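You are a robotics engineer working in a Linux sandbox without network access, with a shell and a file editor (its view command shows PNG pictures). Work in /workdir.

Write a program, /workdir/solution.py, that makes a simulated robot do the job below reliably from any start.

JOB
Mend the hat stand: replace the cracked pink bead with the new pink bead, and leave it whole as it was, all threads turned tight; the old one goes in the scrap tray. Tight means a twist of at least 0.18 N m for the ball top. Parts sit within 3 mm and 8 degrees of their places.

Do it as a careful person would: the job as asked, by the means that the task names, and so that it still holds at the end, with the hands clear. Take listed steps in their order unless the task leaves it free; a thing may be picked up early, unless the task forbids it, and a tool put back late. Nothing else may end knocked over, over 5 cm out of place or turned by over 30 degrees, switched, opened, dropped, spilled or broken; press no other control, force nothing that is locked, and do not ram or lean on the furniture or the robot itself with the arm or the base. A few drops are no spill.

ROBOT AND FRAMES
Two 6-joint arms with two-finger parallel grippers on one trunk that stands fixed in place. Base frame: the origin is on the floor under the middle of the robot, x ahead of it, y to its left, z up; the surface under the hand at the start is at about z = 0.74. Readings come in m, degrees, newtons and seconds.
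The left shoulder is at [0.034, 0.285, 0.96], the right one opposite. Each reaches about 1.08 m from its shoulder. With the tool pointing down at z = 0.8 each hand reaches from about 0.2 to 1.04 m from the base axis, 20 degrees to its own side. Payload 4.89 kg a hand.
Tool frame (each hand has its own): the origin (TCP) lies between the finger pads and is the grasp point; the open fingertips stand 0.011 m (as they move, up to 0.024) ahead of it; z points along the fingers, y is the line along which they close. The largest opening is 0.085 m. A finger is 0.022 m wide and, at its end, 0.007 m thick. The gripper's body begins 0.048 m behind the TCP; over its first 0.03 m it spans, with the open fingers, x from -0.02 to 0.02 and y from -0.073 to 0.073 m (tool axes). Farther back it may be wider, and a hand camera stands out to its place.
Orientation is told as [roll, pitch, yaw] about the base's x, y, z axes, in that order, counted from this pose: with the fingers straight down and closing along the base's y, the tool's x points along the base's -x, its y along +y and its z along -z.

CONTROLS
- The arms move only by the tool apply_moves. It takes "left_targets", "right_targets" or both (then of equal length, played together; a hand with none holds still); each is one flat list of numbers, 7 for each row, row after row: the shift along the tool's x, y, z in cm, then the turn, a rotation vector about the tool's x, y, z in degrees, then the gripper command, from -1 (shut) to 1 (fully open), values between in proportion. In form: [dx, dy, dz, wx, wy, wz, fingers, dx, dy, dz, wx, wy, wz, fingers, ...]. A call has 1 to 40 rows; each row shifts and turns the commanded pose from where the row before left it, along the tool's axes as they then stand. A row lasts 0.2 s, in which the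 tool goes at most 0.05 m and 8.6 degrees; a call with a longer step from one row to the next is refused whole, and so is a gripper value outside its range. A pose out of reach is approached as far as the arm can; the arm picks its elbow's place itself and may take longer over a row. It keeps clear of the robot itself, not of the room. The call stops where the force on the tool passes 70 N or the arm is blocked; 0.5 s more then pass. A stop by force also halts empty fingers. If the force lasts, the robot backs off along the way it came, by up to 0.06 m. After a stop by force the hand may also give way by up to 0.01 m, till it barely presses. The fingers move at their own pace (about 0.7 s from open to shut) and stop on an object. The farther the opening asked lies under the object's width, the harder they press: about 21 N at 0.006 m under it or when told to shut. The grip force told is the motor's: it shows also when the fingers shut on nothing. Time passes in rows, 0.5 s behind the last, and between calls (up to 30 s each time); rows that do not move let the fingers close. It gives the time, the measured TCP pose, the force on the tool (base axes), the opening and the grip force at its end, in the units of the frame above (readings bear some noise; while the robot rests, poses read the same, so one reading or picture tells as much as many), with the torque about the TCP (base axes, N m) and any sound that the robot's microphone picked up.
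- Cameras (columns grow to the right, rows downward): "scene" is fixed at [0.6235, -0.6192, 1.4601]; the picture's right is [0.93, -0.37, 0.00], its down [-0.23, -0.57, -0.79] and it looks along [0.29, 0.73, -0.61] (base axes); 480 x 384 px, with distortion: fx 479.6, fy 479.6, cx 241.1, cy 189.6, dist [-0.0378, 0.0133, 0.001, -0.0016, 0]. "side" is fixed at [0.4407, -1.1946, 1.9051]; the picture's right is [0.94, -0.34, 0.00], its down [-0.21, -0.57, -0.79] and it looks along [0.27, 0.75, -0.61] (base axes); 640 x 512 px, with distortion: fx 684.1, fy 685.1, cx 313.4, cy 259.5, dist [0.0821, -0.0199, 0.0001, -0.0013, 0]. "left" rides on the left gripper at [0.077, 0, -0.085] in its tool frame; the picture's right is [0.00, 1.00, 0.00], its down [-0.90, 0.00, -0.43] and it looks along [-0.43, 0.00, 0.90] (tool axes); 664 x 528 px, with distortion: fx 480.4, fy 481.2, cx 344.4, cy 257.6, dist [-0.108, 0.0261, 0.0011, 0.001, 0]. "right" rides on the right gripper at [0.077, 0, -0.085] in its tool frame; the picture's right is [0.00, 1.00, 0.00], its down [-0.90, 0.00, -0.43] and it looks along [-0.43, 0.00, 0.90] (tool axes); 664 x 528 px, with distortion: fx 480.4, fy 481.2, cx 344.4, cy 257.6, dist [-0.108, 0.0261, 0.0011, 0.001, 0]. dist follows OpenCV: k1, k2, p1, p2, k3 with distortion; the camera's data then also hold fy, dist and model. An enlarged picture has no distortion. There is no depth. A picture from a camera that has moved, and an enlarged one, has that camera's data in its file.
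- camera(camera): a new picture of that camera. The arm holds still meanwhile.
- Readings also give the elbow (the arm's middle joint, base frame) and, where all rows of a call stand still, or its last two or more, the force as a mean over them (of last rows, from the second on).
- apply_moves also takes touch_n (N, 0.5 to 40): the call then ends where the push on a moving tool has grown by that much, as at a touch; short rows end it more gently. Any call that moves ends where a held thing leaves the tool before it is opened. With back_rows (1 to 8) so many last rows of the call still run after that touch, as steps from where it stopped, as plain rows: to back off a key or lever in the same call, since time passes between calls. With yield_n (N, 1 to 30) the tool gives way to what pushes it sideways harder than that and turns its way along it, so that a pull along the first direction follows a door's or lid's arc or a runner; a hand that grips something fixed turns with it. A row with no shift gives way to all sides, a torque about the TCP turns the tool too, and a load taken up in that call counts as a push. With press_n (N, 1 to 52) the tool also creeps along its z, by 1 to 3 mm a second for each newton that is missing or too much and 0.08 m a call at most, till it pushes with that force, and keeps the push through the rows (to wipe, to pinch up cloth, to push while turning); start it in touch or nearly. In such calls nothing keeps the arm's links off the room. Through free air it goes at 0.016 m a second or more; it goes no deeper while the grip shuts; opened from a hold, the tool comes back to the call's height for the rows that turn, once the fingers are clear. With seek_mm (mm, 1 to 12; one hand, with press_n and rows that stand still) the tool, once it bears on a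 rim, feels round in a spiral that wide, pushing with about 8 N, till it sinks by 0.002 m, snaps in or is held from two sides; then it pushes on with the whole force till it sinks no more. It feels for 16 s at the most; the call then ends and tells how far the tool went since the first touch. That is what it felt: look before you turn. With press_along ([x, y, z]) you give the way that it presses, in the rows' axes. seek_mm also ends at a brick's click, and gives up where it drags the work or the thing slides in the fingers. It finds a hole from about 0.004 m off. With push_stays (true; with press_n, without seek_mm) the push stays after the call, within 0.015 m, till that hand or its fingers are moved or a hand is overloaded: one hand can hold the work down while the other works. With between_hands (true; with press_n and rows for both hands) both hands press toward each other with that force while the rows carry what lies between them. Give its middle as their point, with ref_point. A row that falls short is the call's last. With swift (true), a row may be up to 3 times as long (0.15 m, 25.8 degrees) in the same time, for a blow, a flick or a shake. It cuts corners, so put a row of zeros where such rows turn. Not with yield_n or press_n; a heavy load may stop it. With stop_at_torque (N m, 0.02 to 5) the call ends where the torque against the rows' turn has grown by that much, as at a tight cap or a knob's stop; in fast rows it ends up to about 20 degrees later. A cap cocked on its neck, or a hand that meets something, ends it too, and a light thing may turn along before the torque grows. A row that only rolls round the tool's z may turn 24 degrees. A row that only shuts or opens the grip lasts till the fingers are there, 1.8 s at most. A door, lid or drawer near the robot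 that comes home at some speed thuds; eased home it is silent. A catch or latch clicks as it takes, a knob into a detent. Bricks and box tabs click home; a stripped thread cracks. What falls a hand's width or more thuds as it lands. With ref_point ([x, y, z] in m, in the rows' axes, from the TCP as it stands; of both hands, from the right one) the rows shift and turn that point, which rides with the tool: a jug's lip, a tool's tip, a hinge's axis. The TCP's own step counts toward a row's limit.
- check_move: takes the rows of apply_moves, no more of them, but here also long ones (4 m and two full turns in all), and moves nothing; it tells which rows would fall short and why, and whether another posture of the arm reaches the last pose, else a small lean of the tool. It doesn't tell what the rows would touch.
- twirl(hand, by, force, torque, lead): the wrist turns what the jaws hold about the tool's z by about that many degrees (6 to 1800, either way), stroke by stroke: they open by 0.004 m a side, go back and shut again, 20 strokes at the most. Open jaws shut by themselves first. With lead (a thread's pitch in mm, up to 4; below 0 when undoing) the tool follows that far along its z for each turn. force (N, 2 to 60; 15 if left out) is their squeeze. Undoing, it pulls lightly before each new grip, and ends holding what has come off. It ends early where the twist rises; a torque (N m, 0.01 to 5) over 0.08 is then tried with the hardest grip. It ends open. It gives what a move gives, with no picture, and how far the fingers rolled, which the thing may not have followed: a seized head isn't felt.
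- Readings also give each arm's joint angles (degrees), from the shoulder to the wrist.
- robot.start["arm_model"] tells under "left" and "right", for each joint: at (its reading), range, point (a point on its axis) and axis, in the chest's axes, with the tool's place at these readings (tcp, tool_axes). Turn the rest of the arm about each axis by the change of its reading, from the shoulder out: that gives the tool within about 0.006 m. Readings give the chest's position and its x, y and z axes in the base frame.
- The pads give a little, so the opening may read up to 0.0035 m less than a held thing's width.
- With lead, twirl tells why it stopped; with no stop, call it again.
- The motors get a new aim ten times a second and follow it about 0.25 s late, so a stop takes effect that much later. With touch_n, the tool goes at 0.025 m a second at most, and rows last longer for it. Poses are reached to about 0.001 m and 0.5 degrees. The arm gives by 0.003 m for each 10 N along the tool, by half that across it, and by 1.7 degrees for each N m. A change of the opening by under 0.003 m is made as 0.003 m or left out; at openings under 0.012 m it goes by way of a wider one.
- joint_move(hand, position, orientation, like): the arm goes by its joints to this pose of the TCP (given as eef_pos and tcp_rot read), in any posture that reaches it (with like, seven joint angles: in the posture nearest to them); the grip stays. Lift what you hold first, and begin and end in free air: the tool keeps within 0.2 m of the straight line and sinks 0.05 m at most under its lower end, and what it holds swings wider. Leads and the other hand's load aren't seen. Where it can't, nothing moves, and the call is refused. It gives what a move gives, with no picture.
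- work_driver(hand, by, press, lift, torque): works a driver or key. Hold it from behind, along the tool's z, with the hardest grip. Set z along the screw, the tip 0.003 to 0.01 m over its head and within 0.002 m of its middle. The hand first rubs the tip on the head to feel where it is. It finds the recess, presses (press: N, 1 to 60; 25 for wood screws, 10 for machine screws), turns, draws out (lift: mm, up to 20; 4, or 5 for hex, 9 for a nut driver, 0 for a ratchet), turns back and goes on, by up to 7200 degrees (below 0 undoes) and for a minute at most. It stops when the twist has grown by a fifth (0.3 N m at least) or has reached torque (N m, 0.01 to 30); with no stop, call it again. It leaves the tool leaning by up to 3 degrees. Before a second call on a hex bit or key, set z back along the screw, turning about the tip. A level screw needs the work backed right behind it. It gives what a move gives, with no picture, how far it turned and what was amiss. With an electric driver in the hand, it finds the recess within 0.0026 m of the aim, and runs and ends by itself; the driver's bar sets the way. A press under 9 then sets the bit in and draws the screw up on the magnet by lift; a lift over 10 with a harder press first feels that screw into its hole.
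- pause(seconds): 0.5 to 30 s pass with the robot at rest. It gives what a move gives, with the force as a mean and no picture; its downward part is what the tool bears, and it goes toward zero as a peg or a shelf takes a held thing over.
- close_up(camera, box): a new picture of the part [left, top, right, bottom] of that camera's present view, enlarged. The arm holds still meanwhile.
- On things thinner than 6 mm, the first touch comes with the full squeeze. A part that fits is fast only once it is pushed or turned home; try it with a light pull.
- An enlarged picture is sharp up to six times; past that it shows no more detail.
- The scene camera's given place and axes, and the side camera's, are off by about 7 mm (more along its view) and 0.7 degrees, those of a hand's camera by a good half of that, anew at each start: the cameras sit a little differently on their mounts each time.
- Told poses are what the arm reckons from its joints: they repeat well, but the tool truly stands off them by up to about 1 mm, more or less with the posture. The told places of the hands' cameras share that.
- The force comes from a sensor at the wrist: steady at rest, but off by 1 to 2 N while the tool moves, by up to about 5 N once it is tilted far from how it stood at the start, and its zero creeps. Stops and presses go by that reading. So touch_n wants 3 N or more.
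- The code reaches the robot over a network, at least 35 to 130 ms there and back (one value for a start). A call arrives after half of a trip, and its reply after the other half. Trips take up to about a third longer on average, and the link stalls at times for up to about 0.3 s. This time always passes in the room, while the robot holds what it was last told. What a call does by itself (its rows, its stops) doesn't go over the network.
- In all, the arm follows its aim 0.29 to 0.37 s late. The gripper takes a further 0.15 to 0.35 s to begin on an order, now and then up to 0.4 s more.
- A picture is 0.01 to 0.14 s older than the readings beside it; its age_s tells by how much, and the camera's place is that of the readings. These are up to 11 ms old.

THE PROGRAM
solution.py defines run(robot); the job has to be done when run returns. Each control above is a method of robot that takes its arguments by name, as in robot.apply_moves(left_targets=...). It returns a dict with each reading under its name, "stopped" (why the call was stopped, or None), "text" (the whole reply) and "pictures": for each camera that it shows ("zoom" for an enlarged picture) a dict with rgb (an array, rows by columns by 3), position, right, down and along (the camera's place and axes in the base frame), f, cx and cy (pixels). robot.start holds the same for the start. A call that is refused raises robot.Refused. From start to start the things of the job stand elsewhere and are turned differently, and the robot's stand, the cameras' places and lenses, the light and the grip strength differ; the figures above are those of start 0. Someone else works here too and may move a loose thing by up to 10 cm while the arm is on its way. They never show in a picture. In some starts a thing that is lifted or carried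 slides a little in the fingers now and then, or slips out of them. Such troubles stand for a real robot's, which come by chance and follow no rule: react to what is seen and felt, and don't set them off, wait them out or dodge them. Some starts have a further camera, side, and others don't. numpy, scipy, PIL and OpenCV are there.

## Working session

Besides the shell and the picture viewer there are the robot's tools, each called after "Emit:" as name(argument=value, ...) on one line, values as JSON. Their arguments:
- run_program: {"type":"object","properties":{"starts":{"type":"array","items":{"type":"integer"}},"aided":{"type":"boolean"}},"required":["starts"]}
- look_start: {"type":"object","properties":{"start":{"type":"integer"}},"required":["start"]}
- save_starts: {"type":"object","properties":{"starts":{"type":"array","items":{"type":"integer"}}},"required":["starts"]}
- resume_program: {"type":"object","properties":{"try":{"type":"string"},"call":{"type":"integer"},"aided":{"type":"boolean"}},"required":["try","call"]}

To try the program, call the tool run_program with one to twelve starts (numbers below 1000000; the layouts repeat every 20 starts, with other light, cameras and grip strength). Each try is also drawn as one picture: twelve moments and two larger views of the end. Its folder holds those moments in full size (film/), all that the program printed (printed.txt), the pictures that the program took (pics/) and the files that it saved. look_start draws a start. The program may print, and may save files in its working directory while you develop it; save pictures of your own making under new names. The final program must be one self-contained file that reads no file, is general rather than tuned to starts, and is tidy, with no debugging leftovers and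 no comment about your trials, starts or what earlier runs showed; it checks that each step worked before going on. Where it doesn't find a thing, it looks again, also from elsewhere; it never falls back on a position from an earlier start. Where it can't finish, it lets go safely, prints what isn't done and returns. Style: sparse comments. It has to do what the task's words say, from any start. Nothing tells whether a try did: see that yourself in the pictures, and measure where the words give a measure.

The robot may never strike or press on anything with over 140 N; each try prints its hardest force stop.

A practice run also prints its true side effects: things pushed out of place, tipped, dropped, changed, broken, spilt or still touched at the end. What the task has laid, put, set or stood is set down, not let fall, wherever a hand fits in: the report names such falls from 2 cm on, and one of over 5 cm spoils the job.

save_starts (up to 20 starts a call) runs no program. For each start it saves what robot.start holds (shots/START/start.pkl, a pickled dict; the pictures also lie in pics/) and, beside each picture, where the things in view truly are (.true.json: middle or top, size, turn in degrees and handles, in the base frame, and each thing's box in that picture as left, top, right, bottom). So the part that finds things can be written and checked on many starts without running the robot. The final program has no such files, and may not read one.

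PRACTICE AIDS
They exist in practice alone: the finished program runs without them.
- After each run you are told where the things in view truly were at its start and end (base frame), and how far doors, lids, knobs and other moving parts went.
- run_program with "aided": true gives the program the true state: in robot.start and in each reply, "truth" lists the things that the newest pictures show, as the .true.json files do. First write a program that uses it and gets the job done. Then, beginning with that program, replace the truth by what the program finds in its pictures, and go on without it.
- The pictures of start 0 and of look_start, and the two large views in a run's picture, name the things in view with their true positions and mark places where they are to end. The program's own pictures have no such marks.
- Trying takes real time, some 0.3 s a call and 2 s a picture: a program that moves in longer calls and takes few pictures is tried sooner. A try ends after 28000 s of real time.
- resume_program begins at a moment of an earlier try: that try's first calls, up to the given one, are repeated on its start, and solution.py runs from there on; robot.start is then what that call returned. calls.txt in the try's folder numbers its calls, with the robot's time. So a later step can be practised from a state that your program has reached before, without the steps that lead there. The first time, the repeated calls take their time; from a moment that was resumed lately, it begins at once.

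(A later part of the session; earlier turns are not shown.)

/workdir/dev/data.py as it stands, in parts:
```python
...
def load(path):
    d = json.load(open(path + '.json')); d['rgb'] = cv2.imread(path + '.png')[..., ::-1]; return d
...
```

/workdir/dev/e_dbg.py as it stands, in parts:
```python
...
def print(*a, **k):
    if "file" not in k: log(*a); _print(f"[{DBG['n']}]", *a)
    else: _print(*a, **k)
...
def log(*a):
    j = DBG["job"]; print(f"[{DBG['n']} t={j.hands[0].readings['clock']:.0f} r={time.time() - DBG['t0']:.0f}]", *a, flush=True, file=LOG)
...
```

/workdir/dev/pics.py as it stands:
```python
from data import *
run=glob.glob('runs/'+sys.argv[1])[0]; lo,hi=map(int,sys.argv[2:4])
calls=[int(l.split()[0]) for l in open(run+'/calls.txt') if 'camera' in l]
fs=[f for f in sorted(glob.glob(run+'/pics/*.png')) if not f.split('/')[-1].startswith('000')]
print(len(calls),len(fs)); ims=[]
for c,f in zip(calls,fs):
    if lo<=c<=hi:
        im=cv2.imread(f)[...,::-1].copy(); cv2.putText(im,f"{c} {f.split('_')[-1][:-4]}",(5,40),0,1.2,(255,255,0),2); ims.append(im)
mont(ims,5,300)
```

```bash
cd /workdir && sed -n 201,256p runs/034_start126/log.txt | cut -c1-200; sed -n 61,78p runs/034_start126/log.txt | cut -c1-260; python dev/pics.py 034_start126 262 300
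```

```text
[545 t=874 r=1032] == put_ball_on
[545 t=874 r=1032]   plan ball top left [764.5  -0.8 775. ] y-21 p-5
[549 t=888 r=1041]   put ball top [765.2  -0.1 775.8] s0.92 ax[0.0, 0.0, 1.0]  err[0.2 0.9 0.8] tilt0
[549 t=888 r=1041]   plan ball top left [765.2  -0.1 775.8] y-21 p-5
[553 t=893 r=1046]     spot ball top tool[-0.7 -0.1  1.7] at[765.2  -0.3 774.9] s0.86 tilt0.0 err[ 0.2  0.7 -0.1] tilt0 w0.0688 F[ 0.4 -0.1  0.7]
[561 t=901 r=1055]     spot ball top tool[-0.5 -0.1  0.6] at[765.9  -0.2 793.8] s0.65 tilt0.5 err[ 0.9  0.8 -0.2] tilt1 w0.0528 F[ 0.5  0.1 -0.8]
[561 t=901 r=1055]   route [765.4   0.1 794.4] y-21 p-5 [765.4   0.1 794.7] y-21 p-5 [848.8 -20.2 849.7] y7 p-10 [872.2   8.1 964.9] y7 p-10 [888.8  28.3 964.9] y7 p-10
[564 t=907 r=1060]     spot ball top tool[ 1.9  0.  14.8] at[889.5  28.4 949.5] s0.80 tilt4.7 err[ 0.5  1.4 -0.5] tilt10 w0.0532 F[ 0.2 -0.3 -0.6]
[564 t=907 r=1061]   put hat stand [879.9  87.3 749.1] s0.80 ax[0.0, 0.0, 1.0]  err[1.9 1.3] tilt0
[564 t=907 r=1061]   route [888.8  28.3 964.4] y7 p-10 [860.7  19.4 977.5] y32 p-10 [880.4  87.6 977.6] y37 p-5
[567 t=911 r=1065]     spot ball top tool[ 2.   0.  14.6] at[879.8  86.8 963.3] s0.80 tilt0.2 err[0.8 0.8 0.3] tilt5 w0.0532 F[ 0.7  0.  -0.2]
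[574 t=919 r=1076]     spot ball top tool[ 2.   0.1 14.6] at[879.6  87.4 947.1] s0.80 tilt0.6 err[ 0.6  0.4 -0.9] tilt5 w0.0532 F[0.7 0.2 0.1]
[577 t=921 r=1080]     spot ball top tool[ 1.9  0.  14.6] at[879.5  87.6 961. ] s0.73 tilt0.6 err[ 0.5  0.6 -0. ] tilt5 w0.0532 F[ 0.4  0.  -0.8]
[577 t=921 r=1080]   route [880.1  88.  975.7] y37 p-5 [860.4  19.7 975.7] y37 p-10 [865.3  29.7 978.8] y-23 p-5
[580 t=926 r=1085]     spot ball top tool[ 2.   0.  14.6] at[865.1  30.  964. ] s0.75 tilt0.4 err[ 0.1  1.  -0. ] tilt5 w0.0532 F[ 0.7  0.  -0.6]
[580 t=926 r=1085]   put hat stand [879.9  86.7 748.9] s0.83 ax[0.0, 0.0, 1.0]  err[1.9 0.7] tilt0
[580 t=926 r=1085]   route [865.7  29.7 978.7] y-23 p-5 [860.7  18.9 977.2] y32 p-10 [880.5  87.1 977.2] y37 p-5
[583 t=931 r=1090]     spot ball top tool[ 2.   0.  14.6] at[879.4  86.3 962.3] s0.78 tilt0.5 err[0.4 1.3 0.3] tilt5 w0.0532 F[ 0.7  0.2 -0.7]
[587 t=936 r=1099]     spot ball top tool[ 2.   0.  14.6] at[880.   87.1 947.3] s0.81 tilt0.6 err[ 1.   1.1 -0.7] tilt5 w0.0532 F[0.3 0.2 0.1]
[590 t=938 r=1102]     spot ball top tool[ 1.9  0.  14.7] at[880.6  87.1 960.5] s0.75 tilt0.5 err[ 0.6  1.1 -0.5] tilt5 w0.0532 F[ 0.8  0.2 -0.8]
[590 t=938 r=1102]   route [881.2  87.4 975.3] y36 p-5 [861.4  19.2 975.3] y32 p-10 [865.2  29.1 978.6] y-23 p-5
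[593 t=943 r=1107]     spot ball top tool[ 1.9  0.  14.6] at[864.2  29.6 963.7] s0.77 tilt0.3 err[ 1.2  0.6 -0.3] tilt5 w0.0532 F[ 0.4  0.2 -0.5]
[593 t=943 r=1107]   put hat stand [880.   86.8 748.8] s0.86 ax[0.0, 0.0, 1.0]  err[2.  0.8] tilt0
[593 t=943 r=1107]   route [864.8  29.3 978.4] y-24 p-5 [858.8  19.2 977.2] y37 p-10 [878.6  87.4 977.2] y37 p-5
[596 t=948 r=1113]     spot ball top tool[ 1.9  0.  14.6] at[877.6  85.9 962.3] s0.77 tilt0.4 err[0.6 0.9 0.3] tilt5 w0.0532 F[ 0.2 -0.1 -0.4]
[603 t=956 r=1125]     spot ball top tool[ 2.   0.  14.5] at[877.6  86.6 945.1] s0.80 tilt0.3 err[0.6 0.6 0.1] tilt4 w0.0532 F[ 1.   0.  -0.1]
[605 t=962 r=1142]   stroke 120@8 stop=False yaw-60 lift7.58 push3.7 T0.00 F[0.  2.8 3.2] [62.0, -99.0]
[607 t=965 r=1150]   comes_off True -0.1
[607 t=965 r=1150] Setback: the thread of the ball top does not take
[607 t=965 r=1150] ^^^ setback
[607 t=965 r=1150] == recover
[610 t=968 r=1164]     spot ball top tool[ 2.1  0.1 14.5] at[878.1  86.9 947.7] s0.77 tilt0.5 err[ 0.1  0.9 -0.3] tilt4 w0.0532 F[ 0.6  0.4 -0.6]
[613 t=971 r=1168]     spot ball top tool[ 2.   0.  14.6] at[878.2  86.7 960.6] s0.75 tilt0.5 err[ 0.2  0.7 -0.4] tilt4 w0.0532 F[ 0.6  0.  -0.6]
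[613 t=971 r=1168] == park 
[613 t=971 r=1168]   set_down at [846.7 223.  748.5]
[613 t=971 r=1168]   route [878.4  86.1 975.3] y-73 p-5 [859.9  18.7 975.3] y-58 p-5 [846.2  14.1 975.3] y-58 p-5 [809.6   2.  833.8] y-58 p-5 [750.   86.8 821.3] y-51 p-5 [847.2 222.5 808.8] y-45 p-5
[616 t=979 r=1176]     spot ball top tool[ 2.   0.  14.7] at[847.9 224.  794.6] s0.78 tilt0.2 err[-0.1  1.  -0.4] tilt3 w0.0532 F[ 0.1 -0.1 -0.5]
[618 t=982 r=1181]   let_go [846.8 223.1 775.2] F [ 0.6 -0.3  0. ]
[623 t=988 r=1187]   put ball top [847.6 222.4 775.7] s0.98 ax[0.0, 0.0, 1.0]  err[-0.4  1.4  0.7] tilt0
[623 t=988 r=1187] == put_ball_on
[623 t=988 r=1187]   plan ball top left [847.6 222.4 775.7] y-45 p-5
[626 t=990 r=1190]   put ball top [847.6 222.3 775.6] s0.94 ax[0.0, 0.0, 1.0]  err[-0.4  1.3  0.6] tilt0
[626 t=990 r=1190]   plan ball top left [847.6 222.3 775.6] y-45 p-5
[630 t=996 r=1194]     spot ball top tool[0.4 0.2 1.6] at[847.8 221.7 774.4] s0.82 tilt0.0 err[-0.2  0.7 -0.6] tilt0 w0.0691 F[ 0.2  0.  -0.1]
[638 t=1004 r=1203]     spot ball top tool[-0.4 -0.   1. ] at[848.1 221.5 793. ] s0.75 tilt0.4 err[ 0.1  0.5 -1. ] tilt1 w0.0528 F[ 0.3 -0.3 -0.5]
[638 t=1004 r=1203]   route [847.8 221.9 793.9] y-44 p-5 [847.8 221.9 795.1] y-44 p-5 [780.4 170.3 822.6] y-34 p-5 [779.9  40.5 850.1] y-23 p-5 [838.9  32.9 964.7] y-23 p-5 [864.3  29.6 964.7] y-23 p-
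[641 t=1011 r=1210]     spot ball top tool[-0.5 -0.   1.1] at[864.2  28.8 964. ] s0.70 tilt0.2 err[ 1.2  0.8 -1. ] tilt0 w0.0528 F[ 0.9  0.7 -0.7]
[641 t=1011 r=1211]   put hat stand [880.2  86.7 748.8] s0.94 ax[0.0, 0.0, 1.0]  err[2.2 0.7] tilt0
[641 t=1011 r=1211]   route [863.6  29.1 965.1] y-24 p-5 [860.8  19.1 963.5] y12 p-5 [879.7  86.3 963.5] y47 p-5
[644 t=1016 r=1215]     spot ball top tool[-0.1 -0.1  0.6] at[880.1  86.4 963. ] s0.75 tilt0.5 err[1.1 0.4 0. ] tilt1 w0.0528 F[ 0.9 -0.3 -0.6]
[649 t=1022 r=1225]     spot ball top tool[-0.2 -0.   0.8] at[879.9  87.1 943.9] s0.76 tilt0.4 err[ 0.9  1.1 -0.1] tilt0 w0.0528 F[-1.1  0.2 -0.6]
[652 t=1029 r=1241]   stroke 120@8 stop=False yaw-60 lift7.58 push4.1 T0.01 F[1.9 1.5 3.3] [63.0, -101.0]
[655 t=1033 r=1250]   comes_off False 0.4
[655 t=1033 r=1250]   let_go [880.5  86.2 943.2] F [ 1.1  0.2 -0.4]
[656 t=1034 r=1251] == screw_home 
[659 t=1036 r=1253]     spot ball top tool[-0.2 -0.  -0.2] at[880.5  86.3 943.5] s0.87 tilt0.0 err[ 0.5  1.3 -0.5] tilt0 w0.0696 F[0.3 0.2 0.2]
[275 t=419 r=600] == take_bead_off
[275 t=419 r=601]   plan teal bead left [875.8  89.2 899.6] y147 p35
[278 t=425 r=605]   put hat stand [878.2  86.9 748.8] s0.82 ax[0.0, 0.0, 1.0]  err[0.2 0.9] tilt0
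[278 t=425 r=605]   plan teal bead left [875.  89. 900.] y147 p35
[282 t=431 r=610]     spot teal bead tool[-0.6 -0.4  7.3] at[878.2  87.3 894.5] s0.87 tilt0.2 err[0.2 1.3 1.5] tilt0 w0.0607 F[0.8 0.2 0.6]
[290 t=440 r=619]     spot teal bead tool[-0.4 -0.   8.2] at[879.1  87.4 952.7] s0.85 tilt0.5 err[0.1 1.4 0.7] tilt0 w0.0439 F[ 1.2  0.5 -0.2]
[290 t=440 r=619] == park 
[290 t=440 r=619]   set_down at [936.7 218.  748.5]
[290 t=440 r=620]   route [875.4  89.8 959.7] y146 p35 [855.7  22.6 959.7] y146 p35 [840.8  17.6 959.7] y146 p35 [803.8   5.  818.5] y146 p35 [748.2  86.9 818.5] y146 p35 [933.1 220.5 818.5] y146 p35 [933.1 220.5 793.5] y146 p35
[291 t=440 r=622]    SOUND ['heard: thud']
[291 t=442 r=622] Setback: the teal bead slipped out of the fingers
[291 t=442 r=622] ^^^ setback
[291 t=442 r=622] == recover
[293 t=446 r=625] == find_missing
[296 t=453 r=630]   put teal bead [568.2 -78.5 763.2] s0.81 ax[-0.67, -0.74, 0.0]  err[-1.8  6.5  1.2] tilt120
[296 t=453 r=630] == scrap
[296 t=453 r=630]   plan cracked pink bead right [874.4  86.7 864. ] y184 p35
[299 t=458 r=634]   put scrap tray [ 817.1 -140.2  748.5] s0.98 ax[-0.07, 1.0, 0.0]  err[-2.9 -0.2] tilt0
136 136
```

View /workdir/my/a.png

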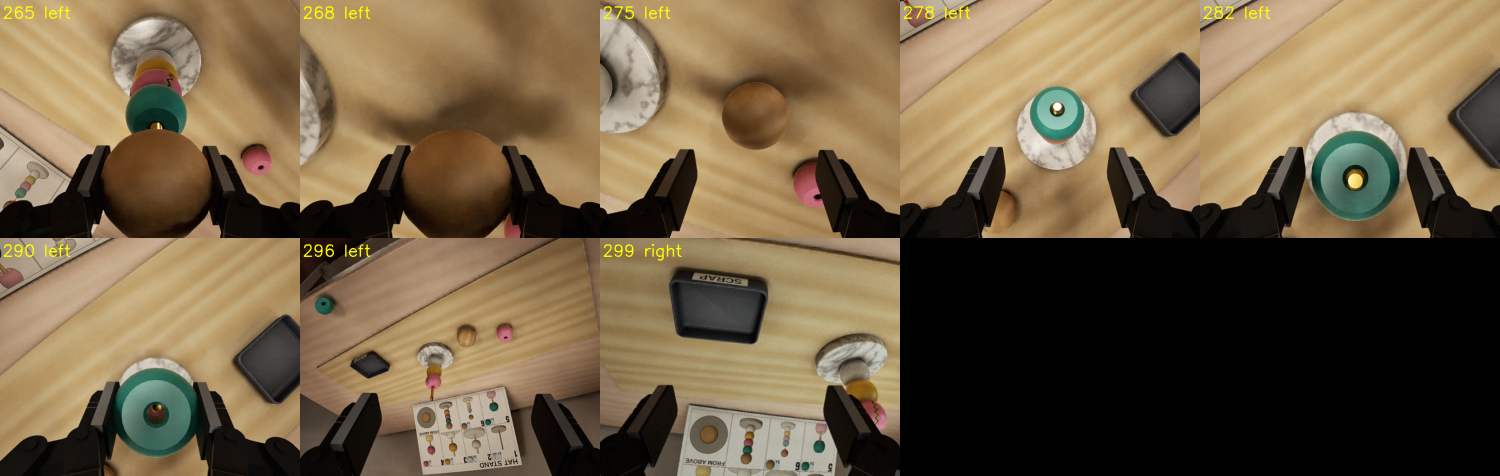

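```bash
cd /workdir && python - <<'EOF'
import pickle,glob
for run in sorted(glob.glob('runs/03[34]_*')):
    last=None; out=[]
    try: D=pickle.load(open(run+'/dump.pkl','rb'))
    except Exception as e: continue
    for d in D:
        t=d['truth'].get('scrap tray')
        if t and (last is None or abs(t['centre'][0]-last[0])+abs(t['centre'][1]-last[1])>0.002):
            last=t['centre']; out.append((d['n'],last,t.get('yaw')))
    ev=[l.split(']')[0][1:].split()[0]+':'+('DROP ' if 'DROP' in l else 'slip ')+l.split('the ' if 'Setback' in l else 'DROP ')[1].split()[0] for l in open(run+'/log.txt') if 'slipped' in l or 'DROP' in l]
    print(run,out,ev)
EOF
```

```text
runs/033_start120 [(9, [0.813, -0.116, 0.761], -90.0)] ['276:DROP ball', '277:slip ball']
runs/033_start122 [(9, [0.834, -0.21, 0.761], -84.0), (274, [0.834, -0.222, 0.761], -88.0)] ['267:DROP ball', '268:slip ball']
runs/033_start123 [(15, [0.754, -0.002, 0.761], -178.0), (421, [0.731, 0.001, 0.761], -178.0)] ['411:DROP ball', '415:slip ball']
runs/033_start128 [(9, [0.879, -0.181, 0.761], -89.0), (249, [0.879, -0.17, 0.761], -90.0)] ['149:DROP teal', '150:slip teal']
runs/033_start131 [(15, [0.876, -0.083, 0.761], -149.0)] ['156:DROP teal', '157:slip teal']
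runs/033_start134 [(15, [0.857, -0.056, 0.761], -94.0)] ['129:DROP ball', '130:slip ball']
runs/033_start136 [(15, [0.865, -0.043, 0.761], -97.0)] ['127:DROP ball', '128:slip ball']
runs/033_start137 [(9, [0.865, -0.202, 0.761], -93.0), (158, [0.855, -0.22, 0.761], -81.0)] ['151:DROP teal', '152:slip teal']
runs/034_start124 [(15, [0.813, -0.296, 0.761], -92.0)] ['393:DROP ball', '394:slip ball']
runs/034_start126 [(16, [0.825, -0.097, 0.761], -83.0), (296, [0.82, -0.14, 0.761], -85.0)] ['291:slip teal', '340:slip new', '398:DROP teal', '399:slip teal', '482:DROP ball', '483:slip ball']
runs/034_start130 [(9, [0.754, -0.217, 0.761], -94.0)] ['226:slip teal', '247:slip teal']
runs/034_start135 [(9, [0.794, -0.159, 0.761], -87.0)] []
runs/034_start151 [(21, [0.876, -0.083, 0.761], -149.0)] []
runs/034_start154 [(9, [0.857, -0.056, 0.761], -94.0)] ['206:DROP new', '207:slip new', '302:slip teal']
runs/034_start156 [(15, [0.865, -0.043, 0.761], -97.0)] []
runs/034_start157 [(9, [0.865, -0.202, 0.761], -93.0), (254, [0.875, -0.203, 0.761], -93.0)] []
```

```bash
cd /workdir && awk -F'[][ ]' '$2>=225 && $2<=285' runs/034_start157/log.txt | grep -v stroke | cut -c1-210; echo; awk -F'[][ ]' '$2>=150 && $2<=262' runs/033_start128/log.txt | grep -v -E "spot|route" | cut -c1-170
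```

```text
[228 t=372 r=497]     spot teal bead tool[-0.6 -0.1  8.4] at[833.9  80.2 768.1] s0.97 tilt0.3 err[-0.1  0.2  1.1] tilt0 w0.0605 F[-1.2  0.5  0.2]
[236 t=380 r=504]     spot teal bead tool[-0.4 -0.   7.3] at[833.5  79.8 786.5] s0.88 tilt0.7 err[-0.5 -0.2  1.5] tilt0 w0.0439 F[-1.   1.1 -2.2]
[236 t=380 r=504]   route [830.3  82.  792.7] y146 p35 [830.3  82.  791.8] y146 p35 [831.9  52.1 846.8] y107 p35 [836.5  27.3 940. ] y107 p35 [839.2  13.4 940. ] y107 p35
[239 t=386 r=509]     spot teal bead tool[-0.3  0.   7.2] at[841.2   8.9 933.4] s0.81 tilt1.3 err[ 0.2 -0.1  1.4] tilt1 w0.0439 F[-1.7  0.5 -0.1]
[239 t=386 r=509]   put hat stand [861.7 -58.3 747.8] s0.84 ax[0.0, 0.0, 1.0]  err[-0.3 -0.3] tilt0
[239 t=386 r=510]   route [840.1  12.6 939.5] y108 p35 [846.1  13.9 959.9] y107 p35 [860.6 -54.6 959.9] y107 p35
[242 t=390 r=513]     spot teal bead tool[-0.3  0.1  7.3] at[860.8 -57.7 953.6] s0.80 tilt0.6 err[-0.2  0.3  1.6] tilt0 w0.0439 F[-2.1  0.3 -0.8]
[249 t=400 r=528]     spot teal bead tool[-0.3  0.   7.2] at[861.8 -58.3 894.3] s0.81 tilt0.6 err[-0.2 -0.3  1.3] tilt0 w0.0439 F[-2.3  0.4 -0.1]
[249 t=400 r=528]   let_go [861.8 -58.3 894.3] F [-2.3  0.4 -0.1]
[254 t=406 r=533]   put hat stand [861.7 -58.  747.9] s0.85 ax[0.0, 0.0, 1.0]  err[-0.3  0. ] tilt0
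[254 t=406 r=533] == put_ball_on
[254 t=406 r=533]   plan ball top right [ 832.3 -340.4  775.3] y26 p0
[258 t=417 r=540]   put ball top [ 832.2 -340.5  775.1] s0.92 ax[-0.0, 0.0, 1.0]  err[-0.8 -0.5  0.1] tilt0
[258 t=417 r=540]   plan ball top right [ 832.2 -340.5  775.1] y26 p0
[262 t=423 r=544]     spot ball top tool[ 0.3 -0.1  1.8] at[ 832.1 -340.4  773.7] s0.88 tilt0.0 err[-0.9 -0.4 -1.3] tilt0 w0.0696 F[ 0.3 -0.4  0.4]
[269 t=430 r=552]     spot ball top tool[0.1 0.  0.5] at[ 832.  -340.7  793.1] s0.81 tilt0.1 err[-1.   0.3 -0.9] tilt0 w0.0545 F[ 0.3 -0.4 -0.8]
[269 t=430 r=553]   route [ 832.1 -340.7  793.6] y26 p0 [ 832.1 -340.7  793.8] y26 p0 [ 716.2 -180.1  821.3] y106 p0 [711.7 -58.  848.8] y186 p0 [806.9 -17.  962.4] y186 p0 [829.9  -7.1 962.4] y186 p0
[272 t=440 r=563]     spot ball top tool[-0.1  0.   0.3] at[830.   -7.6 962.5] s0.83 tilt0.4 err[ 0.  -0.6 -0.5] tilt0 w0.0545 F[-1.1 -0.7 -0.8]
[272 t=440 r=563]   put hat stand [860.6 -58.7 747.7] s0.80 ax[0.0, 0.0, 1.0]  err[-1.4 -0.7] tilt0
[272 t=440 r=564]   route [830.1  -7.6 962.8] y185 p0 [846.1   9.8 961.6] y166 p5 [860.7 -58.7 961.6] y166 p0
[275 t=445 r=568]     spot ball top tool[ 0.1 -0.1  0.2] at[860.9 -58.5 961.1] s0.69 tilt0.3 err[-0.1 -0.5  0.1] tilt0 w0.0545 F[-0.2  0.6  0.2]
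[282 t=453 r=581]     spot ball top tool[0.1 0.  0.8] at[861.2 -59.2 943.2] s0.80 tilt0.1 err[ 0.2 -0.2 -0.8] tilt0 w0.0545 F[ 1.3 -1.3 -0.2]

[150 t=224 r=275] Setback: the teal bead slipped out of the fingers
[150 t=224 r=275] ^^^ setback
[150 t=224 r=275] == recover
[153 t=230 r=277] == find_missing
[156 t=237 r=282]   put teal bead [1007.6   77.2  774.2] s0.79 ax[0.06, -0.01, 1.0]  err[-19.4   9.2   7.2] tilt180
[156 t=237 r=282] == scrap
[156 t=237 r=282]   plan cracked pink bead right [845.1  50.3 864.4] y182 p35
[159 t=243 r=286]   put scrap tray [ 875.5 -181.5  749. ] s0.97 ax[-0.0, 1.0, 0.0]  err[-3.5 -0.5] tilt0
[159 t=243 r=286]   put teal bead [1009.3   52.2  773.4] s0.80 ax[0.0, 0.0, 1.0]  err[-17.7 -15.8   6.4] tilt180
[159 t=243 r=287]   plan cracked pink bead right [845.7  48.4 864.4] y-148 p35
[162 t=250 r=291]   put hat stand [847.8  50.4 749. ] s0.81 ax[0.0, 0.0, 1.0]  err[-1.2 -0.6] tilt0
[162 t=250 r=294]   plan cracked pink bead right [844.7  48.4 864.2] y-148 p35
[172 t=266 r=305]   set_down at [ 875.5 -181.5  753. ]
[177 t=277 r=315]   let_go [ 875.5 -181.3  771.3] F [ 0.1 -1.6  1. ]
[182 t=283 r=319]   put cracked pink bead [ 875.1 -181.5  772.1] s0.84 ax[-0.0, -0.0, 1.0]  err[-0.9  0.5  1.1] tilt0
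[182 t=283 r=319] == stand_up new pink bead
[182 t=283 r=319] == examine new pink bead
[186 t=299 r=327]   put new pink bead [940.  242.6 768.6] s0.96 ax[-0.0, -0.0, 1.0]  err[ 1.  -0.4  1.6] tilt0
[186 t=299 r=327] == put_bead_on new pink bead
[186 t=299 r=328]   plan new pink bead left [936.5 244.1 775.7] y157 p35
[189 t=302 r=330]   put new pink bead [939.6 243.  769.2] s0.95 ax[-0.0, -0.0, 1.0]  err[0.6 0.  2.2] tilt0
[189 t=302 r=330]   plan new pink bead left [936.2 244.5 776.3] y157 p35
[205 t=338 r=361]   put hat stand [849.   50.4 749.2] s0.93 ax[0.0, 0.0, 1.0]  err[-0.  -0.6] tilt0
[205 t=338 r=361]   put teal bead [1026.    68.2  770.5] s0.83 ax[0.0, -0.0, 1.0]  err[-1.   0.2  3.5] tilt180
[215 t=354 r=377]   let_go [848.6  50.2 858.7] F [-0.5 -1.   2. ]
[220 t=360 r=382]   put hat stand [848.6  50.2 749.3] s0.69 ax[0.0, 0.0, 1.0]  err[-0.4 -0.8] tilt0
[220 t=360 r=382] == put_bead_on teal bead
[220 t=360 r=383]   plan teal bead left [1022.5   69.7  777.7] y157 p35
[224 t=374 r=392]   put teal bead [1027.    67.7  768.3] s0.96 ax[-0.0, 0.0, 1.0]  err[ 0.  -0.3  1.3] tilt180
[224 t=374 r=392]   plan teal bead left [1023.5   69.2  775.4] y157 p35
[236 t=401 r=423]   put hat stand [848.9  50.7 749.1] s0.79 ax[0.0, 0.0, 1.0]  err[-0.1 -0.3] tilt0
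[244 t=413 r=441]   let_go [848.8  50.8 894.4] F [ 0.2 -1.3  1.4]
[249 t=419 r=447]   put hat stand [848.7  50.5 749.2] s0.83 ax[0.0, 0.0, 1.0]  err[-0.3 -0.5] tilt0
[249 t=419 r=447] == put_ball_on
[249 t=419 r=447]   plan ball top left [827.3 189.8 776.1] y-127 p0
[252 t=424 r=451]   put ball top [827.3 191.  776.3] s0.86 ax[0.0, 0.0, 1.0]  err[1.3 1.  1.3] tilt0
[252 t=424 r=451]   plan ball top left [827.3 191.  776.3] y-127 p0
```

```bash
cd /workdir && ls runs/034_start157 runs/034_start157/film; python - <<'EOF'
import pickle
for run in ('runs/034_start157','runs/033_start128'):
    D=pickle.load(open(run+'/dump.pkl','rb'))
    for d in D:
        t=d['truth']
        print(d['n'],d['wanted'],*[ (t[k]['centre'],t[k].get('box')) for k in ('scrap tray',) if k in t], t.get('cracked pink bead',{}).get('centre'))
EOF
```

```text
runs/034_start157:
calls.txt
dump.pkl
film
film.png
log.txt
pics
printed.txt
solution.py

runs/034_start157/film:
00_0s.png
01_23s.png
02_59s.png
03_83s.png
04_108s.png
05_158s.png
06_210s.png
07_304s.png
08_377s.png
09_469s.png
10_645s.png
11_680s.png
9 None ([0.865, -0.202, 0.761], None) [0.861, -0.058, 0.857]
12 None ([0.865, -0.202, 0.761], None) [0.861, -0.058, 0.857]
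12 None ([0.865, -0.202, 0.761], None) [0.861, -0.058, 0.857]
15 hat stand ([0.865, -0.202, 0.761], None) [0.861, -0.058, 0.857]
134 ball top ([0.865, -0.202, 0.761], None) [0.862, -0.058, 0.857]
137 hat stand ([0.865, -0.202, 0.761], None) [0.862, -0.058, 0.857]
159 teal bead ([0.865, -0.202, 0.761], None) [0.862, -0.058, 0.857]
162 scrap tray ([0.865, -0.202, 0.761], None) [0.862, -0.058, 0.857]
165 hat stand ([0.865, -0.202, 0.761], None) [0.862, -0.058, 0.857]
187 cracked pink bead ([0.865, -0.202, 0.761], None) [0.865, -0.202, 0.771]
191 new pink bead ([0.865, -0.202, 0.761], None) [0.865, -0.202, 0.771]
206 hat stand ([0.865, -0.202, 0.761], None) [0.865, -0.202, 0.771]
221 hat stand ([0.865, -0.202, 0.761], None) [0.865, -0.202, 0.771]
224 teal bead ([0.865, -0.202, 0.761], None) [0.865, -0.202, 0.771]
239 hat stand ([0.865, -0.202, 0.761], None) [0.865, -0.202, 0.771]
254 hat stand ([0.875, -0.203, 0.761], None) [0.856, -0.202, 0.771]
258 ball top ([0.875, -0.203, 0.761], None) [0.856, -0.202, 0.771]
272 hat stand ([0.875, -0.203, 0.761], None) [0.856, -0.202, 0.771]
403 hat stand ([0.875, -0.203, 0.761], None) [0.856, -0.202, 0.771]
406 scrap tray ([0.875, -0.203, 0.761], None) [0.856, -0.202, 0.771]
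409 cracked pink bead ([0.875, -0.203, 0.761], None) [0.856, -0.202, 0.771]
9 None ([0.879, -0.181, 0.761], None) [0.848, 0.05, 0.857]
12 None ([0.879, -0.181, 0.761], None) [0.848, 0.05, 0.857]
12 None ([0.879, -0.181, 0.761], None) [0.848, 0.05, 0.857]
15 hat stand ([0.879, -0.181, 0.761], None) [0.848, 0.05, 0.857]
133 ball top ([0.879, -0.181, 0.761], None) [0.849, 0.051, 0.857]
136 hat stand ([0.879, -0.181, 0.761], None) [0.849, 0.051, 0.857]
156 None ([0.879, -0.181, 0.761], None) [0.849, 0.051, 0.857]
159 scrap tray ([0.879, -0.181, 0.761], None) [0.849, 0.051, 0.857]
162 hat stand ([0.879, -0.181, 0.761], None) [0.849, 0.051, 0.857]
182 cracked pink bead ([0.879, -0.181, 0.761], None) [0.876, -0.182, 0.771]
186 new pink bead ([0.879, -0.181, 0.761], None) [0.876, -0.182, 0.771]
189 new pink bead ([0.879, -0.181, 0.761], None) [0.876, -0.182, 0.771]
205 hat stand ([0.879, -0.181, 0.761], None) [0.876, -0.182, 0.771]
220 hat stand ([0.879, -0.181, 0.761], None) [0.876, -0.182, 0.771]
224 teal bead ([0.879, -0.181, 0.761], None) [0.876, -0.182, 0.771]
236 hat stand ([0.879, -0.181, 0.761], None) [0.876, -0.182, 0.771]
249 hat stand ([0.879, -0.17, 0.761], None) [0.876, -0.192, 0.771]
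252 ball top ([0.879, -0.17, 0.761], None) [0.876, -0.192, 0.771]
268 hat stand ([0.879, -0.17, 0.761], None) [0.876, -0.192, 0.771]
403 hat stand ([0.879, -0.17, 0.761], None) [0.876, -0.192, 0.771]
407 scrap tray ([0.879, -0.17, 0.761], None) [0.876, -0.192, 0.771]
410 cracked pink bead ([0.879, -0.17, 0.761], None) [0.876, -0.192, 0.771]
```

Emit:
run_program(starts=[151,200,201,202,203,204,205,206,207,208,209,210])

```text
start 151: the program ran to its end; ended at 623 s after 383 calls; force stops 0; side effects: none; picture: runs/035_start151/film.png
truly, at the start (base frame, m): hat stand foot middle [0.844, 0.053, 0.835], turned -75.0 degrees; white bead middle [0.844, 0.053, 0.785], turned -75.0 degrees; yellow bead middle [0.844, 0.053, 0.821], turned -75.0 degrees; pink bead middle [0.873, 0.216, 0.767], turned 104.0 degrees; teal bead middle [0.844, 0.053, 0.893], turned -75.0 degrees; ball top middle [0.844, 0.053, 0.937], turned -75.0 degrees; cracked pink bead middle [0.844, 0.053, 0.857], turned -75.0 degrees; scrap top [0.876, -0.083, 0.753], turned -149.0 degrees
truly, at the end (base frame, m): hat stand foot middle [0.846, 0.054, 0.835], turned -71.0 degrees; white bead middle [0.845, 0.054, 0.785], turned -71.0 degrees; yellow bead middle [0.845, 0.054, 0.821], turned -71.0 degrees; pink bead middle [0.845, 0.054, 0.857], turned 53.0 degrees; teal bead middle [0.845, 0.054, 0.893], turned -101.0 degrees; ball top middle [0.846, 0.054, 0.937], turned -152.0 degrees; cracked pink bead middle [0.873, -0.082, 0.771], turned -79.0 degrees; scrap top [0.876, -0.083, 0.753], turned -149.0 degrees
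[383] The hat stand is mended.
[383] end 623 tight T 0.37

start 200: the program ran to its end; ended at 671 s after 406 calls; force stops 0; side effects: none; picture: runs/035_start200/film.png
truly, at the start (base frame, m): hat stand foot middle [0.856, 0.073, 0.835], turned -97.0 degrees; white bead middle [0.856, 0.073, 0.785], turned -97.0 degrees; yellow bead middle [0.856, 0.073, 0.821], turned -97.0 degrees; pink bead middle [0.863, 0.188, 0.767], turned 68.0 degrees; teal bead middle [0.856, 0.073, 0.893], turned -97.0 degrees; ball top middle [0.856, 0.073, 0.937], turned -97.0 degrees; cracked pink bead middle [0.856, 0.073, 0.857], turned -97.0 degrees; scrap top [0.813, -0.116, 0.753], turned -90.0 degrees; scrap tray middle [0.813, -0.116, 0.761], turned -90.0 degrees
truly, at the end (base frame, m): hat stand foot middle [0.855, 0.072, 0.835], turned -98.0 degrees; white bead middle [0.855, 0.073, 0.785], turned -98.0 degrees; yellow bead middle [0.855, 0.073, 0.821], turned -98.0 degrees; pink bead middle [0.855, 0.073, 0.857], turned 123.0 degrees; teal bead middle [0.855, 0.072, 0.893], turned -86.0 degrees; ball top middle [0.855, 0.072, 0.937], turned 27.0 degrees; cracked pink bead middle [0.812, -0.114, 0.771], turned -89.0 degrees; scrap top [0.813, -0.116, 0.753], turned -90.0 degrees
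[406] The hat stand is mended.
[406] end 671 tight T 0.37

start 201: the program ran to its end; ended at 729 s after 442 calls; force stops 0; side effects: none; picture: runs/035_start201/film.png
truly, at the start (base frame, m): hat stand foot middle [0.871, 0.159, 0.835], turned -112.0 degrees; white bead middle [0.871, 0.159, 0.785], turned -112.0 degrees; yellow bead middle [0.871, 0.159, 0.821], turned -112.0 degrees; pink bead middle [0.741, 0.054, 0.767], turned 178.0 degrees; teal bead middle [0.871, 0.159, 0.893], turned -112.0 degrees; ball top middle [0.871, 0.159, 0.937], turned -112.0 degrees; cracked pink bead middle [0.871, 0.159, 0.857], turned -112.0 degrees; scrap top [0.819, -0.079, 0.753], turned -87.0 degrees
truly, at the end (base frame, m): hat stand foot middle [0.872, 0.159, 0.835], turned -113.0 degrees; white bead middle [0.872, 0.158, 0.785], turned -112.0 degrees; yellow bead middle [0.872, 0.158, 0.821], turned -113.0 degrees; pink bead middle [0.872, 0.158, 0.857], turned -114.0 degrees; teal bead middle [0.872, 0.158, 0.893], turned -92.0 degrees; ball top middle [0.872, 0.159, 0.937], turned 20.0 degrees; cracked pink bead middle [0.819, -0.078, 0.771], turned -115.0 degrees; scrap top [0.819, -0.079, 0.753], turned -87.0 degrees
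[249] Setback: the ball top has rolled
[442] The hat stand is mended.
[442] end 728 tight T 0.37

start 202: the program ran to its end; ended at 726 s after 448 calls; force stops 0; side effects: none; picture: runs/035_start202/film.png
truly, at the start (base frame, m): hat stand foot middle [0.856, -0.053, 0.835], turned -74.0 degrees; white bead middle [0.856, -0.053, 0.785], turned -74.0 degrees; yellow bead middle [0.856, -0.053, 0.821], turned -74.0 degrees; pink bead middle [0.872, 0.12, 0.767], turned -156.0 degrees; teal bead middle [0.856, -0.053, 0.893], turned -74.0 degrees; ball top middle [0.856, -0.053, 0.937], turned -74.0 degrees; cracked pink bead middle [0.856, -0.053, 0.857], turned -74.0 degrees; scrap top [0.834, -0.21, 0.753], turned -84.0 degrees
truly, at the end (base frame, m): hat stand foot middle [0.857, -0.051, 0.835], turned -73.0 degrees; white bead middle [0.857, -0.052, 0.785], turned -73.0 degrees; yellow bead middle [0.857, -0.052, 0.821], turned -73.0 degrees; pink bead middle [0.857, -0.052, 0.857], turned 158.0 degrees; teal bead middle [0.857, -0.052, 0.893], turned -52.0 degrees; ball top middle [0.857, -0.051, 0.937], turned -59.0 degrees; cracked pink bead middle [0.833, -0.209, 0.771], turned -71.0 degrees; scrap top [0.834, -0.21, 0.753], turned -84.0 degrees
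[243] Setback: the teal bead slipped out of the fingers
[448] The hat stand is mended.
[448] end 726 tight T 0.33

start 203: the program ran to its end; ended at 1349 s after 792 calls; force stops 0; side effects: none; picture: runs/035_start203/film.png
truly, at the start (base frame, m): hat stand foot middle [0.897, -0.105, 0.835], turned -82.0 degrees; white bead middle [0.897, -0.105, 0.785], turned -82.0 degrees; yellow bead middle [0.897, -0.105, 0.821], turned -82.0 degrees; pink bead middle [0.781, 0.16, 0.767], turned 150.0 degrees; teal bead middle [0.897, -0.105, 0.893], turned -82.0 degrees; ball top middle [0.897, -0.105, 0.937], turned -82.0 degrees; cracked pink bead middle [0.897, -0.105, 0.857], turned -82.0 degrees; scrap top [0.754, -0.002, 0.753], turned -178.0 degrees; scrap tray middle [0.754, -0.002, 0.761], turned -178.0 degrees
truly, at the end (base frame, m): hat stand foot middle [0.899, -0.105, 0.835], turned -83.0 degrees; white bead middle [0.899, -0.105, 0.785], turned -83.0 degrees; yellow bead middle [0.899, -0.105, 0.821], turned -83.0 degrees; pink bead middle [0.898, -0.105, 0.857], turned 111.0 degrees; teal bead middle [0.898, -0.105, 0.893], turned -90.0 degrees; ball top middle [0.899, -0.105, 0.937], turned 68.0 degrees; cracked pink bead middle [0.748, -0.004, 0.771], turned -47.0 degrees; scrap top [0.754, -0.002, 0.753], turned -178.0 degrees
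[258] Setback: something is in the way of the ball top
[265] Setback: something is in the way of the ball top
[272] Setback: something is in the way of the ball top
[279] Setback: something is in the way of the ball top
[280] Setback: the ball top slipped out of the fingers
[792] The hat stand is mended.
[792] end 1349 tight T 0.34

start 204: the program ran to its end; ended at 1060 s after 663 calls; force stops 0; side effects: none; picture: runs/035_start204/film.png
truly, at the start (base frame, m): hat stand foot middle [0.889, -0.098, 0.835], turned -100.0 degrees; white bead middle [0.889, -0.098, 0.785], turned -100.0 degrees; yellow bead middle [0.889, -0.098, 0.821], turned -100.0 degrees; pink bead middle [0.769, -0.117, 0.767], turned 58.0 degrees; teal bead middle [0.889, -0.098, 0.893], turned -100.0 degrees; ball top middle [0.889, -0.098, 0.937], turned -100.0 degrees; cracked pink bead middle [0.889, -0.098, 0.857], turned -100.0 degrees; scrap top [0.813, -0.296, 0.753], turned -92.0 degrees
truly, at the end (base frame, m): hat stand foot middle [0.889, -0.098, 0.835], turned -100.0 degrees; white bead middle [0.889, -0.098, 0.785], turned -100.0 degrees; yellow bead middle [0.889, -0.098, 0.821], turned -100.0 degrees; pink bead middle [0.889, -0.099, 0.857], turned 96.0 degrees; teal bead middle [0.889, -0.098, 0.893], turned -89.0 degrees; ball top middle [0.889, -0.098, 0.937], turned 80.0 degrees; cracked pink bead middle [0.811, -0.295, 0.771], turned -91.0 degrees; scrap top [0.813, -0.296, 0.753], turned -92.0 degrees
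[663] The hat stand is mended.
[663] end 1060 tight T 0.4

start 205: the program ran to its end; ended at 661 s after 407 calls; force stops 0; side effects: none; picture: runs/035_start205/film.png
truly, at the start (base frame, m): hat stand foot middle [0.835, 0.108, 0.835], turned -33.0 degrees; white bead middle [0.835, 0.108, 0.785], turned -33.0 degrees; yellow bead middle [0.835, 0.108, 0.821], turned -33.0 degrees; pink bead middle [0.882, 0.236, 0.767], turned -150.0 degrees; teal bead middle [0.835, 0.108, 0.893], turned -33.0 degrees; ball top middle [0.835, 0.108, 0.937], turned -33.0 degrees; cracked pink bead middle [0.835, 0.108, 0.857], turned -33.0 degrees; scrap top [0.803, -0.066, 0.753], turned -91.0 degrees; scrap tray middle [0.803, -0.066, 0.761], turned -91.0 degrees
truly, at the end (base frame, m): hat stand foot middle [0.833, 0.11, 0.835], turned -30.0 degrees; white bead middle [0.833, 0.11, 0.785], turned -30.0 degrees; yellow bead middle [0.833, 0.11, 0.821], turned -30.0 degrees; pink bead middle [0.832, 0.11, 0.857], turned -111.0 degrees; teal bead middle [0.832, 0.11, 0.893], turned 12.0 degrees; ball top middle [0.833, 0.11, 0.937], turned 93.0 degrees; cracked pink bead middle [0.802, -0.065, 0.771], turned -41.0 degrees; scrap top [0.803, -0.066, 0.753], turned -91.0 degrees
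[407] The hat stand is mended.
[407] end 661 tight T 0.32

start 206: the program ran to its end; ended at 1099 s after 665 calls; force stops 0; side effects: none; picture: runs/035_start206/film.png
truly, at the start (base frame, m): hat stand foot middle [0.88, 0.087, 0.835], turned -102.0 degrees; white bead middle [0.88, 0.087, 0.785], turned -102.0 degrees; yellow bead middle [0.88, 0.087, 0.821], turned -102.0 degrees; pink bead middle [0.864, 0.321, 0.767], turned -89.0 degrees; teal bead middle [0.88, 0.087, 0.893], turned -102.0 degrees; ball top middle [0.88, 0.087, 0.937], turned -102.0 degrees; cracked pink bead middle [0.88, 0.087, 0.857], turned -102.0 degrees; scrap top [0.825, -0.097, 0.753], turned -83.0 degrees
truly, at the end (base frame, m): hat stand foot middle [0.88, 0.087, 0.835], turned -102.0 degrees; white bead middle [0.88, 0.087, 0.785], turned -103.0 degrees; yellow bead middle [0.88, 0.087, 0.821], turned -103.0 degrees; pink bead middle [0.879, 0.087, 0.857], turned -67.0 degrees; teal bead middle [0.879, 0.087, 0.893], turned -78.0 degrees; ball top middle [0.88, 0.087, 0.937], turned 76.0 degrees; cracked pink bead middle [0.825, -0.099, 0.771], turned -93.0 degrees; scrap top [0.825, -0.097, 0.753], turned -83.0 degrees
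[665] The hat stand is mended.
[665] end 1099 tight T 0.42

start 207: the program ran to its end; ended at 679 s after 419 calls; force stops 0; side effects: none; picture: runs/035_start207/film.png
truly, at the start (base frame, m): hat stand foot middle [0.798, 0.043, 0.835], turned -79.0 degrees; white bead middle [0.798, 0.043, 0.785], turned -79.0 degrees; yellow bead middle [0.798, 0.043, 0.821], turned -79.0 degrees; pink bead middle [0.759, 0.27, 0.767], turned -61.0 degrees; teal bead middle [0.798, 0.043, 0.893], turned -79.0 degrees; ball top middle [0.798, 0.043, 0.937], turned -79.0 degrees; cracked pink bead middle [0.798, 0.043, 0.857], turned -79.0 degrees; scrap top [0.773, -0.182, 0.753], turned -91.0 degrees; scrap tray middle [0.773, -0.182, 0.761], turned -91.0 degrees
truly, at the end (base frame, m): hat stand foot middle [0.795, 0.042, 0.835], turned -76.0 degrees; white bead middle [0.794, 0.043, 0.785], turned -76.0 degrees; yellow bead middle [0.795, 0.043, 0.821], turned -76.0 degrees; pink bead middle [0.795, 0.043, 0.857], turned -15.0 degrees; teal bead middle [0.795, 0.043, 0.893], turned -16.0 degrees; ball top middle [0.795, 0.042, 0.937], turned 11.0 degrees; cracked pink bead middle [0.773, -0.181, 0.771], turned -85.0 degrees; scrap top [0.773, -0.182, 0.753], turned -91.0 degrees
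[419] The hat stand is mended.
[419] end 679 tight T 0.42

start 208: the program ran to its end; ended at 703 s after 423 calls; force stops 0; side effects: none; picture: runs/035_start208/film.png
truly, at the start (base frame, m): hat stand foot middle [0.848, 0.05, 0.835], turned -62.0 degrees; white bead middle [0.848, 0.05, 0.785], turned -62.0 degrees; yellow bead middle [0.848, 0.05, 0.821], turned -62.0 degrees; pink bead middle [0.939, 0.243, 0.767], turned 67.0 degrees; teal bead middle [0.848, 0.05, 0.893], turned -62.0 degrees; ball top middle [0.848, 0.05, 0.937], turned -62.0 degrees; cracked pink bead middle [0.848, 0.05, 0.857], turned -62.0 degrees; scrap top [0.879, -0.181, 0.753], turned -89.0 degrees
truly, at the end (base frame, m): hat stand foot middle [0.849, 0.05, 0.835], turned -62.0 degrees; white bead middle [0.849, 0.05, 0.785], turned -62.0 degrees; yellow bead middle [0.849, 0.05, 0.821], turned -62.0 degrees; pink bead middle [0.849, 0.049, 0.857], turned 172.0 degrees; teal bead middle [0.849, 0.049, 0.893], turned -3.0 degrees; ball top middle [0.849, 0.05, 0.937], turned 63.0 degrees; cracked pink bead middle [0.878, -0.18, 0.771], turned -73.0 degrees; scrap top [0.879, -0.181, 0.753], turned -89.0 degrees
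[423] The hat stand is mended.
[423] end 703 tight T 0.37

start 209: the program ran to its end; ended at 616 s after 405 calls; force stops 0; side effects: none; picture: runs/035_start209/film.png
truly, at the start (base frame, m): hat stand foot middle [0.818, 0.035, 0.835], turned -115.0 degrees; white bead middle [0.818, 0.035, 0.785], turned -115.0 degrees; yellow bead middle [0.818, 0.035, 0.821], turned -115.0 degrees; pink bead middle [0.689, -0.003, 0.767], turned -25.0 degrees; teal bead middle [0.818, 0.035, 0.893], turned -115.0 degrees; ball top middle [0.818, 0.035, 0.937], turned -115.0 degrees; cracked pink bead middle [0.818, 0.035, 0.857], turned -115.0 degrees; scrap top [0.777, -0.19, 0.753], turned -88.0 degrees
truly, at the end (base frame, m): hat stand foot middle [0.819, 0.039, 0.835], turned -118.0 degrees; white bead middle [0.819, 0.039, 0.785], turned -118.0 degrees; yellow bead middle [0.819, 0.039, 0.821], turned -118.0 degrees; pink bead middle [0.819, 0.038, 0.857], turned 10.0 degrees; teal bead middle [0.819, 0.039, 0.893], turned -75.0 degrees; ball top middle [0.819, 0.039, 0.937], turned -103.0 degrees; cracked pink bead middle [0.778, -0.19, 0.771], turned -119.0 degrees; scrap top [0.777, -0.19, 0.753], turned -88.0 degrees
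[150] Setback: the teal bead slipped out of the fingers
[405] The hat stand is mended.
[405] end 616 tight T 0.36

start 210: the program ran to its end; ended at 711 s after 433 calls; force stops 0; side effects: none; picture: runs/035_start210/film.png
truly, at the start (base frame, m): hat stand foot middle [0.793, -0.07, 0.835], turned -59.0 degrees; white bead middle [0.793, -0.07, 0.785], turned -59.0 degrees; yellow bead middle [0.793, -0.07, 0.821], turned -59.0 degrees; pink bead middle [0.837, 0.153, 0.767], turned 23.0 degrees; teal bead middle [0.793, -0.07, 0.893], turned -59.0 degrees; ball top middle [0.793, -0.07, 0.937], turned -59.0 degrees; cracked pink bead middle [0.793, -0.07, 0.857], turned -59.0 degrees; scrap top [0.754, -0.217, 0.753], turned -94.0 degrees
truly, at the end (base frame, m): hat stand foot middle [0.794, -0.072, 0.835], turned -60.0 degrees; white bead middle [0.794, -0.072, 0.785], turned -63.0 degrees; yellow bead middle [0.794, -0.072, 0.821], turned -65.0 degrees; pink bead middle [0.794, -0.072, 0.857], turned 8.0 degrees; teal bead middle [0.794, -0.073, 0.893], turned -136.0 degrees; ball top middle [0.794, -0.072, 0.937], turned -180.0 degrees; cracked pink bead middle [0.753, -0.219, 0.771], turned -57.0 degrees; scrap top [0.754, -0.217, 0.753], turned -94.0 degrees
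[209] Setback: the new pink bead slipped out of the fingers
[433] The hat stand is mended.
[433] end 711 tight T 0.42
```

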